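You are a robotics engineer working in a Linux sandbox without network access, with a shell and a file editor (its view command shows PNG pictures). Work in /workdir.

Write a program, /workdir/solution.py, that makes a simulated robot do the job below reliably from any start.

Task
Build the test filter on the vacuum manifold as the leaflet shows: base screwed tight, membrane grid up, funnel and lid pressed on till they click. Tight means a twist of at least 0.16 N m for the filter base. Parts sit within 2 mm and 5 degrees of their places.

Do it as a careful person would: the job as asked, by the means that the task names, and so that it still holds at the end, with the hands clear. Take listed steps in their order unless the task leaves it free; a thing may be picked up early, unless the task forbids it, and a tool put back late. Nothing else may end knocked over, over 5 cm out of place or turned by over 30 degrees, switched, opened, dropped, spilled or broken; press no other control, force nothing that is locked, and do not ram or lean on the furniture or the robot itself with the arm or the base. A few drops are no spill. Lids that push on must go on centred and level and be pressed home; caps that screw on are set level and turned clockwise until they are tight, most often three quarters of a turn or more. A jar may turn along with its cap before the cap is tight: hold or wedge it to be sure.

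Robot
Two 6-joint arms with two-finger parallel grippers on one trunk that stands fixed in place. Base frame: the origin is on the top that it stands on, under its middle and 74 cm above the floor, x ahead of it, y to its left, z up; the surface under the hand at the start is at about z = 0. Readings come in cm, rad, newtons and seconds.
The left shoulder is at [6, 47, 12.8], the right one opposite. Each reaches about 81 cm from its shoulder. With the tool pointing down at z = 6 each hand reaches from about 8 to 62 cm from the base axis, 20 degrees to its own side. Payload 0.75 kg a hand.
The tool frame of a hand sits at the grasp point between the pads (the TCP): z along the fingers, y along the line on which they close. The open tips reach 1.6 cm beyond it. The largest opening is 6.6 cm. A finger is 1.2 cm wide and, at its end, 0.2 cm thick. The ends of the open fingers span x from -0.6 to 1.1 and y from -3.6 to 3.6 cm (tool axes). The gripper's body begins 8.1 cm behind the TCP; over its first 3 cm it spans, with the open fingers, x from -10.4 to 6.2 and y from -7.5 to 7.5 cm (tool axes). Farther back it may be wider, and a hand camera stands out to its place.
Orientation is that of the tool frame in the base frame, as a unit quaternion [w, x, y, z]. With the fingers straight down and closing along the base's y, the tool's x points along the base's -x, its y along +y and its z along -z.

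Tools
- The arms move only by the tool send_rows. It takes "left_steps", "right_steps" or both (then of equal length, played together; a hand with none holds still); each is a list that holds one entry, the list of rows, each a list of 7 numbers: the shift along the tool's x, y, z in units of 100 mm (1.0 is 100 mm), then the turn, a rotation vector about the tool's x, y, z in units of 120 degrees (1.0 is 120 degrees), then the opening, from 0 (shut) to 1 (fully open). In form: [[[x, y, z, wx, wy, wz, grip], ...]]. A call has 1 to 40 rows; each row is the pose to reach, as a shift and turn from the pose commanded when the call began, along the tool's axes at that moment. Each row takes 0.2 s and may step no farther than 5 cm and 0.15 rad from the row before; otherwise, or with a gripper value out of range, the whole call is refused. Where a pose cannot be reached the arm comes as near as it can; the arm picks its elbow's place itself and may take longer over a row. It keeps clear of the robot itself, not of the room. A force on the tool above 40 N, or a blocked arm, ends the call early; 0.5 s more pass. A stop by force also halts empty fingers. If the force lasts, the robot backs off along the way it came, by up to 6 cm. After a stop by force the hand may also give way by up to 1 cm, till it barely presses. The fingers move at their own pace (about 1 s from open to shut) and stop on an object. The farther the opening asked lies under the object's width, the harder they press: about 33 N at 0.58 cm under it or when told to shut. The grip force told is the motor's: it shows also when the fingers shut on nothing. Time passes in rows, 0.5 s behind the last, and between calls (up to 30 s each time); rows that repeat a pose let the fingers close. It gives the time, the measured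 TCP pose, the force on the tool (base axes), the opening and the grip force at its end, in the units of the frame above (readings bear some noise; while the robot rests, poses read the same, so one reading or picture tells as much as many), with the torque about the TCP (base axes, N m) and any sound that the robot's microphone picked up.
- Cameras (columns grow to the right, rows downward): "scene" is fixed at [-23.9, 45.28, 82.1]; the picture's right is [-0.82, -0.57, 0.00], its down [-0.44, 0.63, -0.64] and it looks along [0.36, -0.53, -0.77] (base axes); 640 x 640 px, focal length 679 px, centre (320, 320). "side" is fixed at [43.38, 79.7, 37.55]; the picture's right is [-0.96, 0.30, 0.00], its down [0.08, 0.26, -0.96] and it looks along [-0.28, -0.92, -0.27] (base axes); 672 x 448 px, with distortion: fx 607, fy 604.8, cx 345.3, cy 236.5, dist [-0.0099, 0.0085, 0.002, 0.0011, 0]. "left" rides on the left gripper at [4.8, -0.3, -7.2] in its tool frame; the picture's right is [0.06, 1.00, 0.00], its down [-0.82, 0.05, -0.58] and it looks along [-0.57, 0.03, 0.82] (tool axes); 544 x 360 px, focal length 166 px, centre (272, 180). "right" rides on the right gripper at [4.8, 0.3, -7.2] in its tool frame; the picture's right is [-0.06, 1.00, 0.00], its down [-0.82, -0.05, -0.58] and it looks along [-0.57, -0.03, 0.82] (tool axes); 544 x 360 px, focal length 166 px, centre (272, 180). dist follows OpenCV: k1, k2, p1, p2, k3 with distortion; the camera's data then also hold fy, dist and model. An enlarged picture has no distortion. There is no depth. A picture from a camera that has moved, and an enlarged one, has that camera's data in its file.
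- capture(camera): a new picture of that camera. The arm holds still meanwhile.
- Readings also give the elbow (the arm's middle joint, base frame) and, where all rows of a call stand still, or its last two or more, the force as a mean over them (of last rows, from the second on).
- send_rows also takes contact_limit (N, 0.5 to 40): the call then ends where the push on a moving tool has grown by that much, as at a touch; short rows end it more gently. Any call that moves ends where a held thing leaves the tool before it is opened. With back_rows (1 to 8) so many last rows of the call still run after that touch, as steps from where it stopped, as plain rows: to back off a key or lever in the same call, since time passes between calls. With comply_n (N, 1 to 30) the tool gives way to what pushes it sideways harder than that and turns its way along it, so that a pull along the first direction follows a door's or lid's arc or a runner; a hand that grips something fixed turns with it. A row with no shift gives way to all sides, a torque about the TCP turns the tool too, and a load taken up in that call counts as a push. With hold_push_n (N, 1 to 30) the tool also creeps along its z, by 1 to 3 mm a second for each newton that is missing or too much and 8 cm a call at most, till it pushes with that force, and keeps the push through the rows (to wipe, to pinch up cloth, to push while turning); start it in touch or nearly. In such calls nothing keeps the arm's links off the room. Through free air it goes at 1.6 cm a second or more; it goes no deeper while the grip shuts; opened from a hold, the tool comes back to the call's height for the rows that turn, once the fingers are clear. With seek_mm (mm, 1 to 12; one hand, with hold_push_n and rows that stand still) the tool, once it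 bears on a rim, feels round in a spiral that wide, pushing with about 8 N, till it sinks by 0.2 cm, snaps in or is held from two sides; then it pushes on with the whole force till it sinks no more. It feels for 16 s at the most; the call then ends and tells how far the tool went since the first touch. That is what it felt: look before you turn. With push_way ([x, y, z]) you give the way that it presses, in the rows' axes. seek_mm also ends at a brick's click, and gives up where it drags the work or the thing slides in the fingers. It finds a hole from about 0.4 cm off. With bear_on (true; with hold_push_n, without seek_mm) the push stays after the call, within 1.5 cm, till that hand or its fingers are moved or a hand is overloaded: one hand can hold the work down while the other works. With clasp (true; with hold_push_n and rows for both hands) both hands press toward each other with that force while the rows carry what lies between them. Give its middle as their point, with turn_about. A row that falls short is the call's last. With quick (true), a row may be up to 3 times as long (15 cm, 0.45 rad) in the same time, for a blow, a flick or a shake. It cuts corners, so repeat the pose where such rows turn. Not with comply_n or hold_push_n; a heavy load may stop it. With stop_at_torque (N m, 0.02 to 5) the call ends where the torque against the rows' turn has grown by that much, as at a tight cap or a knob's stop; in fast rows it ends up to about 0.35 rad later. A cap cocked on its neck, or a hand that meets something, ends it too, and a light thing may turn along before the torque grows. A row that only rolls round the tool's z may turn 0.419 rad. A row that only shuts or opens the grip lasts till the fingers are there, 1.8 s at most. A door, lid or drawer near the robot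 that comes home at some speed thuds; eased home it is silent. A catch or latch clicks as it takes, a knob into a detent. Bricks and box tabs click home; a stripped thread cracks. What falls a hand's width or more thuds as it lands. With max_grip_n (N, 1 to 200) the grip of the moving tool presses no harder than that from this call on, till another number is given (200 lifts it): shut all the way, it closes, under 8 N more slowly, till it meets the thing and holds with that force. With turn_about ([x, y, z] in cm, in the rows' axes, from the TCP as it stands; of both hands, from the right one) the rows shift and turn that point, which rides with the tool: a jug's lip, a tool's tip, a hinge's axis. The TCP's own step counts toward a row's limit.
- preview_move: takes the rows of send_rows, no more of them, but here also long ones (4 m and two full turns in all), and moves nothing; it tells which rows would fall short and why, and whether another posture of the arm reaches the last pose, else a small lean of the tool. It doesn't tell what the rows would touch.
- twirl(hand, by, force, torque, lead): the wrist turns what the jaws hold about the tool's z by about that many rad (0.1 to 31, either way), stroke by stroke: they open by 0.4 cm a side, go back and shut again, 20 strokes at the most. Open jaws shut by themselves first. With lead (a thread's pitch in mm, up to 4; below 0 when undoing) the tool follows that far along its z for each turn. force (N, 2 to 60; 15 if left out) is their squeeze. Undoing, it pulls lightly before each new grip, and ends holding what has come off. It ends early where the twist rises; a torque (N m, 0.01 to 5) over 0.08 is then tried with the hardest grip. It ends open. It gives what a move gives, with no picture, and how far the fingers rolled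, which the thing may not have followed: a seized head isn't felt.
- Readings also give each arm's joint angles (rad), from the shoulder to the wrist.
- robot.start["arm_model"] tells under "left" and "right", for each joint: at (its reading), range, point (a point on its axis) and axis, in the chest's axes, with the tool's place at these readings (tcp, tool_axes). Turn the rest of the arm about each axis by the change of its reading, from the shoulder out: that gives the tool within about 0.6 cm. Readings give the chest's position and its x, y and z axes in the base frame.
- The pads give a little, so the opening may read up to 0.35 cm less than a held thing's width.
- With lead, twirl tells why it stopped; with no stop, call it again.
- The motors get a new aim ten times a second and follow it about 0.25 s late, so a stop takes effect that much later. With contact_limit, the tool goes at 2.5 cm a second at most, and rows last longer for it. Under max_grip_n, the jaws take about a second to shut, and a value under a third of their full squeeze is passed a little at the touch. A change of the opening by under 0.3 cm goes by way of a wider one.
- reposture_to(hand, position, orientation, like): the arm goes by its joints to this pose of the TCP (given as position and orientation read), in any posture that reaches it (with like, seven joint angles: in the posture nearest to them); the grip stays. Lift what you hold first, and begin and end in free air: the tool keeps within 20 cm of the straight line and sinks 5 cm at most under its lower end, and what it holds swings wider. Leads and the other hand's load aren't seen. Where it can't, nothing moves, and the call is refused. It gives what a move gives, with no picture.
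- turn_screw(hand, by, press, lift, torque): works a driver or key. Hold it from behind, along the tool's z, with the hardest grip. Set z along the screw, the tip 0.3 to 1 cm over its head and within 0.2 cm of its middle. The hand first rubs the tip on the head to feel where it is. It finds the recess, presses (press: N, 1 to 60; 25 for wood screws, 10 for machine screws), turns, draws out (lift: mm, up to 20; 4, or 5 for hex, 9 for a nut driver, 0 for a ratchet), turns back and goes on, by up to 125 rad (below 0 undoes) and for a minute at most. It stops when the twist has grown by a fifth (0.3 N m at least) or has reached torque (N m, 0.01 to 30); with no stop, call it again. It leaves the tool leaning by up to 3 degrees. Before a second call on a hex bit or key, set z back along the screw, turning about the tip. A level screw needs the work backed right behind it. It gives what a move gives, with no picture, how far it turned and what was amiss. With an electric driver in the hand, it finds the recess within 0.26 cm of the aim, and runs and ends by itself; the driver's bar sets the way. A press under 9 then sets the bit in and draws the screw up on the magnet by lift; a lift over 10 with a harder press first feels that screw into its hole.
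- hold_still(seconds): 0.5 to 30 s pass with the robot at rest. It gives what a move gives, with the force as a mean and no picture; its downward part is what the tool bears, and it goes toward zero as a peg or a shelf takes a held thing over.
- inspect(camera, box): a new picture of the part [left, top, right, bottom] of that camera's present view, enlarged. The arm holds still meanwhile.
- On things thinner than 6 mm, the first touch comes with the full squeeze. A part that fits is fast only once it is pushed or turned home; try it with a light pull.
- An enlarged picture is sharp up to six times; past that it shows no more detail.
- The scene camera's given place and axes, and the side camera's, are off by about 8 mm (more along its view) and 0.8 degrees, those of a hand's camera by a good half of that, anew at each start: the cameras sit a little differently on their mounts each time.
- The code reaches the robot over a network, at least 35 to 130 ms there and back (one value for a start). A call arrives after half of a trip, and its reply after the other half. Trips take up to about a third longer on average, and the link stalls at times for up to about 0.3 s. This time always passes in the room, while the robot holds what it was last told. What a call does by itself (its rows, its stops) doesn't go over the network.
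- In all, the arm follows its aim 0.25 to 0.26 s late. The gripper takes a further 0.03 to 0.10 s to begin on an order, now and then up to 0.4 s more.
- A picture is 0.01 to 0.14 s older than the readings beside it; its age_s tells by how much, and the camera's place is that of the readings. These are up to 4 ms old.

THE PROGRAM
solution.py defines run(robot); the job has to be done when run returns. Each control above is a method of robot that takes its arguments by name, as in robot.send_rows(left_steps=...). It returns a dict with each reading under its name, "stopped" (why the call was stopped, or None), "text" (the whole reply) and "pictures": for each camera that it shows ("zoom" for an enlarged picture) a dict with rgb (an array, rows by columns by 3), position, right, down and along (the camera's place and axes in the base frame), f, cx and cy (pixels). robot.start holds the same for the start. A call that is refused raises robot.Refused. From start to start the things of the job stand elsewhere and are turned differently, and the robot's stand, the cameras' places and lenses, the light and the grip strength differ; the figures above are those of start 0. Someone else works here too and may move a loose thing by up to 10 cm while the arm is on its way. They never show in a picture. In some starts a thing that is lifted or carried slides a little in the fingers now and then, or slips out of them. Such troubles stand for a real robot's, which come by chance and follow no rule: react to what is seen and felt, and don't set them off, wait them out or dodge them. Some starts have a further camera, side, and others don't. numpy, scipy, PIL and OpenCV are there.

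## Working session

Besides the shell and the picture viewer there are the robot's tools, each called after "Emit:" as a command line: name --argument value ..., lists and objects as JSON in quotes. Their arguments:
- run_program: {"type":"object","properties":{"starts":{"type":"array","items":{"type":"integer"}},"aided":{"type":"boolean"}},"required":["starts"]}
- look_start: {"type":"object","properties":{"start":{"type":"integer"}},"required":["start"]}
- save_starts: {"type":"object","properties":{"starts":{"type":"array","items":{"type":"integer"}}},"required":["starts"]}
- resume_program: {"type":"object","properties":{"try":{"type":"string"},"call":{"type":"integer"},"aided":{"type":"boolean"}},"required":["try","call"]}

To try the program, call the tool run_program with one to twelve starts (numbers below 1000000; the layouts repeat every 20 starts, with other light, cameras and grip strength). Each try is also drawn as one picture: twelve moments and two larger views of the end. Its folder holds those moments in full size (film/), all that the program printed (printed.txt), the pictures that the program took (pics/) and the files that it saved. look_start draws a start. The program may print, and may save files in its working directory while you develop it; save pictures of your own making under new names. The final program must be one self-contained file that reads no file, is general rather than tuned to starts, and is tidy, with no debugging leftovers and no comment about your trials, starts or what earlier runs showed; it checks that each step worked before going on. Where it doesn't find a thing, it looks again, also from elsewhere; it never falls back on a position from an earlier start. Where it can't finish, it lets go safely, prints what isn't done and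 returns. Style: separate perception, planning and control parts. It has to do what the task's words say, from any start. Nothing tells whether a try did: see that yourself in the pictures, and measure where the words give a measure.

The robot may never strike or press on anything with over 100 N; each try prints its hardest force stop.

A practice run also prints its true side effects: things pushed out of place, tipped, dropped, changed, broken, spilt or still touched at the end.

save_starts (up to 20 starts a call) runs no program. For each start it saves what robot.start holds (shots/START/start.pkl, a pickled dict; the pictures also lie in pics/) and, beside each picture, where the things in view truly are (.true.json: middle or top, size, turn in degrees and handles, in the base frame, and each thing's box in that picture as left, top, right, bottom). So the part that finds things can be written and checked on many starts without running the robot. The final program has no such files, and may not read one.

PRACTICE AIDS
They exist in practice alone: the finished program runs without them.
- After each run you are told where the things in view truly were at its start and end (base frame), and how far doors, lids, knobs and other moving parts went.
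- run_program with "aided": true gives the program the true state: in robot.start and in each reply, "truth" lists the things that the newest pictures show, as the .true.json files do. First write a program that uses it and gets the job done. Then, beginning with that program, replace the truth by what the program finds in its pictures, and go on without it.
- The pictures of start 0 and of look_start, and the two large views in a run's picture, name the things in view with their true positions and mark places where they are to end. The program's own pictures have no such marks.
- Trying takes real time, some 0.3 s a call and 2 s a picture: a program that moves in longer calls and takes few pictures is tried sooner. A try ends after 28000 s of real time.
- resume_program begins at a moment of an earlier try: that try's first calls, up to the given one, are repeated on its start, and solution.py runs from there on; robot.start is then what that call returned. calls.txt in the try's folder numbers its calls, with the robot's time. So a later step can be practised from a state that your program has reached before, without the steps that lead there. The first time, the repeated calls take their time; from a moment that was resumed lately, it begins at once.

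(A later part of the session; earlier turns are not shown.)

```bash
cd /workdir; cat src/e_plan.py src/f_arm.py
```

```text
# ======================================================================================
# Planning: clear grasps and routes
# ======================================================================================

FEET = {"left": np.array([6.0, 47.0, 0.0]), "right": np.array([6.0, -47.0, 0.0])}    # of the arms
REACH = 59.0                            # from the shoulder to the wrist, with a little to spare
WRIST = 7.2                             # the wrist's height over the shoulder, less the TCP's over the bench


@dataclass
class Block:
    """An obstacle on the bench: an upright box with rounded corners, or with no sides a cylinder."""
    pose: np.ndarray
    radius: float
    top: float
    half: tuple = (0.0, 0.0)

    def distance(self, points):
        flat = apply(inverse(self.pose), points)[..., :2]
        side = np.linalg.norm(np.maximum(abs(flat) - self.half, 0), axis=-1) - self.radius
        above = points[..., 2] - self.top
        return np.hypot(np.maximum(side, 0), np.maximum(above, 0)) + np.minimum(np.maximum(side, above), 0)


def robot_blocks():
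    pole = [Block(upright((x, 0, 0)), radius, top)
            for x, radius, top in ((0, 4.6, 4.5), (0, 3.3, 9), (-2, 2, 16), (-5, 2, 26), (-8, 2, 60))]
    return pole + [Block(upright(foot), 9.0, 2.0) for foot in FEET.values()]


def manifold_blocks(pose, top):
    level = upright(pose[:3, 3] * (1, 1, 0), yaw_of(pose))
    return [Block(level, 0, PLATE[2], PLATE[:2]), Block(level, 1.7, 5.8, (8.5, 0)),
            Block(level, 3.0 if top > 10 else 1.5, top)]


def easel_blocks(pose):
    """The leaning leaflet as a flight of steps, and the wall behind it."""
    depth, width, top = EASEL
    steps = [Block(pose @ upright((depth * rise, 0, 0)), 0, top * (rise + 1 / 16), (depth * (1 - rise), width))
             for rise in np.arange(8) / 8]
    return steps + [Block(pose @ upright((depth + 15, 0, 0)), 0, 100, (10, 60))]


def gripper_points(opening):
    """Points on the outside of the gripper, in the tool frame."""
    fingers = [(0.4 + x * (0.6 + 0.2 * back), side * (opening / 2 + 0.2 + 0.3 * back), TIP - back)
               for back in (0, 2, 4, 6, 8) for x in (-1, 1) for side in (-1, 1)]
    rail = [(x, y, z) for x in (-3, 3) for y in np.linspace(-7.5, 7.5, 7) for z in (-8.1, -12)]
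    mounts = ((4, -6.5), (6.2, -6.5), (6.2, -11), (-6, -9), (-10.4, -10), (-14, -12), (-14, -17))
    return np.array(fingers + rail + [(x, y, z) for x, z in mounts for y in (-2.5, 0, 2.5)])


def distances(blocks, points):
    return np.min([block.distance(points) for block in blocks], axis=0)


def clearances(blocks, poses, points):
    """For each pose of the tool, how near these points of it come to any block."""
    return distances(blocks, np.array([apply(pose, points) for pose in poses])).min(-1)


def raised(pose, height):
    return make_pose(UP * height) @ pose


def blend(start, end, share):
    step = share * offset(start, end)
    return make_pose(start[:3, 3] + step[:3], turn(step[3:]) @ start[:3, :3])


def fill_in(poses, stride, swing=0.12):
    """The poses along straight legs through these, at most a stride and a swing apart."""
    path = []
    for start, end in zip(poses, poses[1:]):
        leg = offset(start, end)
        count = int(max(np.linalg.norm(leg[:3]) / stride, np.linalg.norm(leg[3:]) / swing)) + 1
        path += [blend(start, end, (k + 1) / count) for k in range(count)]
    return path


def bearing(hand, position):
    """The heading from the arm's foot to a place."""
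    return np.arctan2(*(position - FEET[hand])[1::-1])


def ceiling(hand, position):
    """How high the arm can hold its TCP over a place, with the fingers down."""
    return np.sqrt(max(REACH ** 2 - np.sum((position - FEET[hand])[:2] ** 2), 0)) - WRIST


def wrist_roll(hand, pose):
    return (yaw_of(pose) - bearing(hand, pose[:3, 3]) + np.pi) % (2 * np.pi) - np.pi


def plain_hold(part, lean=0.0):
    """A hold is the tool's pose in the frame of the part. This one leans about the line of closing."""
    tips = pointing_down(UP * (part.grip[1] + 0.5 * abs(lean)), 0)
    return tips @ make_pose(rotation=turn((0, lean, 0))) @ make_pose((0, 0, -TIP))


def tool_pose(pose, yaw, hold):
    """The tool's pose, at a heading, that has this hold on a round part at that pose."""
    level = make_pose(pose[:3, 3], turn(turn_between(UP, pose[:3, 2])))
    return level @ upright((0, 0, 0), yaw - yaw_of(hold)) @ hold


def stance_choices(hand, spot, holds, blocks):
    """(cost, heading, hold) for the tool over a spot, the best first: clear of all else, and upright."""
    points, ahead, choices = gripper_points(OPENING), bearing(hand, spot), []
    for hold in holds:
        for roll in np.radians(np.arange(-150, 151, 15)):
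            pose = tool_pose(upright(spot), ahead + roll, hold)
            room = clearances(blocks, [raised(pose, height) for height in (0, 4, 8)], points).min()
            if room > 0.3:
                cost = 3 / min(room, 5.0) + 12 * np.hypot(*hold[:2, 2]) + 0.3 * abs(roll + ahead / 2)
                choices.append((cost, ahead + roll, hold))
    return sorted(choices, key=lambda choice: choice[0])


def route_choices(hand, start, goal, blocks, points):
    """Clear routes, the best first: up, across by way of a corner, and down."""
    def at_height(pose, height):
        return raised(pose, max(min(height, ceiling(hand, pose[:3, 3])) - pose[2, 3], 0))

    middle = (start[:3, 3] + goal[:3, 3]) / 2
    corners = [middle] + [np.array([x, y, 0]) for x in (13, 20, 27) for y in (start[1, 3], middle[1], goal[1, 3])]
    roll = (wrist_roll(hand, start) + wrist_roll(hand, goal)) / 2
    needed, routes = min(1.5, clearances(blocks, [start, goal], points).min() - 0.3), []
    for height in np.unique(np.maximum([middle[2], 12, 16, 20, 24, 28], min(start[2, 3], goal[2, 3]))):
        for corner in corners:
            between = at_height(pointing_down(corner * (1, 1, 0), bearing(hand, corner) + roll), height)
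            route = [start, at_height(start, height), between, at_height(goal, height), goal]
            room = clearances(blocks, fill_in(route, 2.0, 0.25), points)
            if room.min() > needed and between[2, 3] >= min(start[2, 3], goal[2, 3]) - 0.1:
                length = np.linalg.norm(np.diff([pose[:3, 3] for pose in route], axis=0), axis=1).sum()
                routes.append((length + 2 * np.maximum(4 - room, 0).sum(), route[1:]))
    return [route for _, route in sorted(routes, key=lambda entry: entry[0])]


def free_spots(part, hands, blocks):
    """Places on the bench with room around them that all these hands reach, the best first."""
    spots = grid((8, -30), (32, 30), 1.5).reshape(-1, 3)
    spots = spots[[min(ceiling(hand, spot) for hand in hands) > part.height + 7 for spot in spots]]
    low, high = (distances(blocks, spots + UP * height) for height in (0, part.grip[1] + 9))
    merit = np.minimum(np.minimum(low - part.radius, high - 6), 5) - 0.02 * np.linalg.norm(spots - (18, 0, 0), axis=1)
    return [spots[i] for i in np.argsort(-merit) if low[i] > part.radius + 1.5]


# ======================================================================================
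# Control: one arm and its camera
# ======================================================================================


class Trouble(Exception):
    """A step has not worked."""


class Arm:
    def __init__(self, robot, hand):
        self.robot, self.hand, self.opening = robot, hand, 1.0
        self.note(robot.start)
        picture = robot.start["pictures"][hand]
        self.mount = inverse(self.pose) @ camera_pose(picture)
        self.camera = self.mount            # in the frame of the fingers, once that is measured
        self.bench = bench_colour(picture["rgb"])
        self.wide = View(picture, self.bench, np.eye(4))
        self.home = pointing_down(FEET[hand] * (0, 0.9, 0) + (21, 0, 30), 0)

    def note(self, reply):
        w, *xyz = reply[f"{self.hand}_orientation"]
        self.pose = make_pose(reply[f"{self.hand}_position"], Rotation.from_quat([*xyz, w]).as_matrix())
        self.width = reply[f"{self.hand}_width"]
        return reply

    def steps(self, path, origin):
        legs = [inverse(origin) @ pose for pose in path]
        rows = [[*leg[:3, 3] / 10, *turn_vector(leg[:3, :3]) / (2 * np.pi / 3), self.opening] for leg in legs]
        return {f"{self.hand}_steps": [np.array(rows).tolist()]}

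    def preview(self, route):
        """What the robot has against a route; nothing if it is in reach."""
        text = self.robot.preview_move(**self.steps(fill_in([self.pose] + route, 8.0, 0.5), self.pose))["text"]
        return text if "fall short" in text else ""

    def follow(self, route, stride=3.0, **options):
        """Moves along straight legs through these poses."""
        path = [self.pose] + fill_in([self.pose] + route, stride)
        for first in range(0, len(path) - 1, 40):
            reply = self.note(self.robot.send_rows(**self.steps(path[first + 1:first + 41], path[first]), **options))
            if reply["stopped"]:
                raise Trouble(reply["stopped"])

    def stay(self, rows, **options):
        return self.note(self.robot.send_rows(**self.steps([self.pose] * rows, self.pose), **options))

    def settle(self, goal, across=0.06, along=0.12, tries=12):
        """Creeps to a pose in free air, against the joints' friction, till the readings agree with it."""
        for _ in range(tries):
            error = offset(self.pose, goal)
            if np.hypot(*error[:2]) < across and abs(error[2]) < along and np.linalg.norm(error[3:]) < 0.02:
                return
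            step = error * (0.8, 0.8, 0.8, 0.4, 0.4, 0.7)
            self.follow([make_pose(self.pose[:3, 3] + step[:3], turn(step[3:]) @ self.pose[:3, :3])], 1.0)

    def grip(self, width):
        self.opening = float(np.clip(width / OPENING, 0, 1))
        return self.stay(3)

    def look(self, points=None):
        """A view in the base frame as this arm reads it, enlarged about the points if any are given."""
        if points is None:
            picture = self.robot.capture(camera=self.hand)["pictures"][self.hand]
        else:
            pixels = self.wide.project(apply(inverse(self.pose @ self.camera), points))
            picture = self.robot.inspect(camera=self.hand, box=zoom_box(pixels, self.wide.size))["pictures"]["zoom"]
        self.pose = camera_pose(picture) @ inverse(self.mount)
        return View(picture, self.bench, self.pose @ self.camera)

    def fingers(self):
        return [apply(self.pose, body) for body in finger_bodies(self.width)]

    def calibrate(self):
        """Measures where the camera sits from how it sees the open fingertips."""
        self.bench = bench_colour(self.look().rgb)
        view = self.look(apply(self.pose, [(x, y, z) for x in (-1, 2) for y in (-5, 5) for z in (-1, 2.5)]))
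        fit = fit_shape(view, lambda eye: finger_contours(self.width), self.pose, 0.5, 0.008, 1.5)
        if fit.support > 0.6:
            self.camera = inverse(fit.pose) @ view.camera
        return fit.support > 0.6

    def measure_part(self, part, guess, shift, tilt, search):
        view = self.look(apply(guess, part_body(part, 0.5 + 0.7 * search)))
        return fit_shape(view, lambda eye: rim_contours(part.rims, eye), guess, shift, tilt, search,
                         cover(view, self.fingers()))

    def measure_manifold(self, guess, top, search, in_hand=()):
        view = self.look(apply(guess, rectangle(*PLATE[:2] + 1 + 0.6 * search, PLATE[2], 2)))
        bodies = self.fingers() + [apply(guess, body) for body in manifold_bodies(top)] + list(in_hand)
        return fit_shape(view, lambda eye: plate_contours(), guess, (2, 2, 0.5), 0.1, search, cover(view, bodies))
```

```bash
cd /workdir; cat src/g_job.py
```

```text
# ======================================================================================
# The job
# ======================================================================================

LOOKOUTS = (((22, 32), 45), ((24, 20), -140), ((20, 12), 100), ((26, 26), -40))    # place and roll (degrees)


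class Job:
    def __init__(self, robot):
        self.robot = robot
        self.arms = {hand: Arm(robot, hand) for hand in FEET}
        self.loose = list(PARTS)
        self.spots = {}                     # where the loose parts were last seen
        self.misses = []                    # (part, spot) where a close look has found nothing
        self.manifold = {}                  # its pose, as each arm reads it
        self.furniture = robot_blocks()
        self.top = 9.0                      # of what stands on the manifold
        self.scene_shift = np.eye(4)
        self.carried = None                 # (arm, part, hold)

    # ---- knowing the bench ------------------------------------------------------------

    def blocks(self, without=None):
        blocks = [Block(upright(spot), part.radius, part.height) for part, spot in self.spots.items() if part is not without]
        for pose in list(self.manifold.values())[:1]:
            blocks += manifold_blocks(pose, self.top)
        return self.furniture + blocks

    def scene(self):
        picture = self.robot.capture(camera="scene")["pictures"]["scene"]
        return View(picture, bench_colour(picture["rgb"]), self.scene_shift @ camera_pose(picture))

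    def note_parts(self, view, spots=grid((-8, -48), (44, 48), 0.4)):
        """Notes where this view shows loose parts, and gives those."""
        seen = {}
        fixed = robot_blocks() + manifold_blocks(self.manifold[self.builder.hand], self.top)
        for part in (BASE, LID, RING, FUNNEL, DISC):
            if part in self.loose:
                taken = list(seen.values()) + [spot for missed, spot in self.misses if missed is part]
                for score, spot in search_part(view, part, spots):
                    known = part in self.spots and np.linalg.norm(spot - self.spots[part]) > 4
                    if (score > (0.45 if known else 0.2) and distances(fixed, spot) > 0.5
                            and all(np.linalg.norm(spot - other) > 3 for other in taken)):
                        seen[part] = spot
                        break
        self.spots.update(seen)
        return seen

    def prepare(self):
        for arm in self.arms.values():
            arm.follow([make_pose((-4, 0, 4)) @ arm.pose, arm.home])
            if not arm.calibrate():
                raise Trouble(f"the {arm.hand} camera does not show the fingertips")
        view = self.scene()
        (_, manifold), (_, easel) = search_manifold(view, (6, -25), (36, 25)), search_easel(view)
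        self.furniture = robot_blocks() + easel_blocks(easel)
        self.builder = arm = self.arms["left" if manifold[1, 3] > 0 else "right"]
        self.travel(arm, pointing_down(manifold[:3, 3] + (1, 0, 21), 0))
        score, guess = search_manifold(arm.look(), manifold[:2, 3] - 7, manifold[:2, 3] + 7)
        fit = arm.measure_manifold(guess, self.top, 2.0)
        if fit.support < 0.7:
            raise Trouble("the manifold was not found")
        self.manifold = {hand: fit.pose for hand in FEET}
        self.scene_shift = make_pose((fit.pose[:3, 3] - manifold[:3, 3]) * (1, 1, 0))
        self.furniture = robot_blocks() + easel_blocks(self.scene_shift @ easel)
        view.camera = self.scene_shift @ view.camera
        self.note_parts(view)

    def locate(self, part):
        """Where a loose part lies; if that is not known, looks from above and then with each hand."""
        if part not in self.spots:
            self.note_parts(self.scene())
        if part not in self.spots:
            self.clear_away()
            self.note_parts(self.scene())
        for hand, side in (("right", -1), ("left", 1)):
            for (x, y), roll in LOOKOUTS:
                if part in self.spots:
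                    return self.spots[part]
                place = np.array([x, side * y, 22.0])
                self.clear_away(self.arms[hand])
                self.travel(self.arms[hand], pointing_down(place, bearing(hand, place) - side * np.radians(roll)))
                self.note_parts(self.arms[hand].look())
        if part not in self.spots:
            self.misses = []
            raise Trouble("it was not found")
        return self.spots[part]

    # ---- moving about -----------------------------------------------------------------

    def find_route(self, arm, goal, onward=(), without=None, tries=8):
        points = gripper_points(arm.width)
        if self.carried and self.carried[0] is arm:
            points = np.vstack([points, apply(inverse(self.carried[2]), part_body(self.carried[1])[::3])])
        for route in route_choices(arm.hand, arm.pose, goal, self.blocks(without), points)[:tries]:
            objection = arm.preview(route + list(onward))
            if not objection:
                return route
            if onward and "no clear posture" in objection:
                break
        return None

    def travel(self, arm, goal):
        route = self.find_route(arm, goal, tries=30)
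        if route is None:
            raise Trouble(f"the {arm.hand} arm has no clear route")
        arm.follow(route, 2.0 if self.carried else 3.5)

    def clear_away(self, keep=None):
        for arm in self.arms.values():
            if arm is not keep and np.linalg.norm(offset(arm.pose, arm.home)[:3]) > 4:
                self.travel(arm, arm.home)

    def go_over(self, arm, part, spot, holds, height):
        """Brings the tool over a spot where it can come down with one of the holds; gives heading and hold."""
        self.clear_away(arm)
        for _, yaw, hold in stance_choices(arm.hand, spot, holds, self.blocks(part)):
            down = tool_pose(upright(spot), yaw, hold)
            over = raised(down, min(height, ceiling(arm.hand, spot) + 1 - down[2, 3]))
            route = self.find_route(arm, over, [down, make_pose((0, 0, -0.5)) @ down])
            if route:
                arm.follow(route, 2.0 if self.carried else 3.5)
                return yaw, hold
        raise Trouble("no clear way down to the bench")

    # ---- picking up and putting down --------------------------------------------------

    def can_build(self, arm, part):
        hover = part.seat + part.entry + part.grip[1] + TIP + 2.5
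        return ceiling(arm.hand, self.manifold[arm.hand][:3, 3]) > hover

    def choose_arm(self, part, spot):
        able = [arm for arm in self.arms.values() if ceiling(arm.hand, spot) > part.height + 5]
        if not able:
            raise Trouble("it is out of reach")
        return max(able, key=lambda arm: (self.can_build(arm, part), ceiling(arm.hand, spot)))

    def pick(self, part):
        spot = self.locate(part)
        arm = self.choose_arm(part, spot)
        arm.grip(part.grip[0] + 2.4)
        holds = [plain_hold(part, lean) for lean in np.radians([0, 10, -10, 20, -20])]
        yaw, hold = self.go_over(arm, part, spot, holds, part.height - part.grip[1] + 6)
        del self.spots[part]
        if part not in self.note_parts(arm.look(), grid(spot[:2] - 14, spot[:2] + 14, 0.25)):
            self.misses.append((part, spot))
            raise Trouble("it is not where it was seen")
        if np.linalg.norm(self.spots[part] - spot) > 2.5:
            raise Trouble("it has been moved")
        fit = arm.measure_part(part, upright(self.spots.pop(part)), (1.5, 1.5, 0.3), 0.05, 1.0)
        self.grasp(arm, part, fit, yaw, hold)

    def grasp(self, arm, part, fit, yaw, hold):
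        """Comes down round a part that is in view, grips it and lifts it clear."""
        clear = part.height - part.grip[1] + 0.8
        for height, across in ((clear, 0.15), (0.5, 0.1), (0.0, 0.07)):
            if fit.support < 0.5:
                raise Trouble("it is not seen clearly")
            goal = raised(tool_pose(fit.pose, yaw, hold), height)
            arm.follow([raised(goal, 0.3 * (height > 0.6))], 1.0, contact_limit=20)
            arm.settle(goal, across, 1.5 * across)
            fit = arm.measure_part(part, fit.pose, 0.5, 0.03, 0.5)
        if fit.support < 0.5:
            raise Trouble("it is not between the fingers")
        arm.grip(0)
        if abs(arm.width - part.grip[0] + 0.15) > 0.4:
            raise Trouble("the fingers have missed it")
        self.carried = arm, part, inverse(fit.pose) @ arm.pose
        arm.follow([raised(arm.pose, 3)], 1.0)
        self.check_hold()

    def check_hold(self):
        """Measures how the carried part lies in the fingers now."""
        arm, part, hold = self.carried
        fit = arm.measure_part(part, arm.pose @ inverse(hold), 0.3, 0.03, 0.6)
        if fit.support < 0.4 or arm.width < part.grip[0] - 0.8:
            raise Trouble("it is not in the fingers as it was")
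        self.carried = arm, part, inverse(fit.pose) @ arm.pose
        return self.carried[2]

    def release(self):
        (arm, part, _), self.carried = self.carried, None
        arm.grip(part.grip[0] + 1.2)
        arm.follow([raised(arm.pose, part.height - part.grip[1] + 2)], 1.0)

    def put_down(self):
        """Stands the carried part on a free spot that the building arm reaches."""
        arm, part, hold = self.carried
        spot = free_spots(part, {arm.hand, self.builder.hand}, self.blocks())[0]
        yaw, _ = self.go_over(arm, part, spot, [hold], 3)
        arm.settle(tool_pose(upright(spot + UP * 0.7), yaw, self.check_hold()), 0.3, 0.2)
        arm.stay(6, hold_push_n=2)
        self.release()
        self.spots[part] = spot

    # ---- building ---------------------------------------------------------------------

    def measure_seat(self, arm, part, search):
        in_hand = [apply(arm.pose @ inverse(self.carried[2]), part_body(part))] if self.carried else []
        fit = arm.measure_manifold(self.manifold[arm.hand], self.top, search, in_hand)
        if fit.support < 0.6:
            raise Trouble("the manifold is not seen clearly")
        self.manifold[arm.hand] = fit.pose
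        return fit.pose @ make_pose(UP * part.seat)

    def line_up(self):
        """Brings the carried part just over its seat, centred and level; gives the seat."""
        arm, part, hold = self.carried
        seat = self.manifold[arm.hand] @ make_pose(UP * part.seat)
        self.travel(arm, tool_pose(seat @ make_pose(UP * (part.entry + 2.5)), 0, hold))
        seat = self.measure_seat(arm, part, 2.0)
        for gap, across in ((1.2, 0.1), (0.4, 0.06)):
            arm.settle(tool_pose(seat @ make_pose(UP * (part.entry + gap)), 0, self.check_hold()), across, 0.2)
            seat = self.measure_seat(arm, part, 0.5)
        arm.settle(tool_pose(seat @ make_pose(UP * (part.entry + 0.3)), 0, self.carried[2]), 0.05, 0.2)
        return seat

    def misfit(self, seat):
        """Where the carried part's foot is, as seen from its seat."""
        arm, part, _ = self.carried
        hold = self.check_hold()
        return (inverse(seat) @ arm.pose @ inverse(hold))[:3, 3]

    def screw_on(self, seat):
        arm, part, _ = self.carried
        arm.stay(8, hold_push_n=5)
        self.misfit(seat)
        arm.note(self.robot.twirl(hand=arm.hand, by=12.0, force=15, torque=0.25, lead=3.0))

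    def lay_in(self, seat):
        arm, part, _ = self.carried
        arm.stay(8, hold_push_n=3)
        self.misfit(seat)

    def press_on(self, seat):
        arm, part, _ = self.carried
        for push in (4, 10, 18, 25):
            arm.stay(8, hold_push_n=push)
            self.misfit(seat)

    def install(self, part):
        while True:
            self.pick(part)
            arm, _, hold = self.carried
            if self.can_build(arm, part) and np.hypot(*hold[:2, 2]) < 0.07:
                break
            self.put_down()
        seat = self.line_up()
        {BASE: self.screw_on, DISC: self.lay_in, RING: self.lay_in}.get(part, self.press_on)(seat)
        self.release()
        self.loose.remove(part)
        self.top = part.seat + part.height
        arm.follow([pointing_down(arm.pose[:3, 3], 0)])
        seat = self.measure_seat(arm, part, 0.6)
        self.placed(seat, arm.measure_part(part, seat, 0.5, 0.06, 0.6))

    def placed(self, seat, fit):
        pass

    def recover(self):
        for arm in self.arms.values():
            if not self.carried and arm.pose[2, 3] < 10:
                arm.grip(OPENING)
                arm.follow([raised(arm.pose, 5)])

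    def build(self):
        self.prepare()
        for part in PARTS:
            for _ in range(5):
                try:
                    self.install(part)
                    break
                except Trouble as trouble:
                    print(f"{part.name}: {trouble}")
                    if self.carried or part not in self.loose:
                        raise
                    self.recover()
            else:
                raise Trouble("gave up")
        self.clear_away()


def run(robot):
    Job(robot).build()
```

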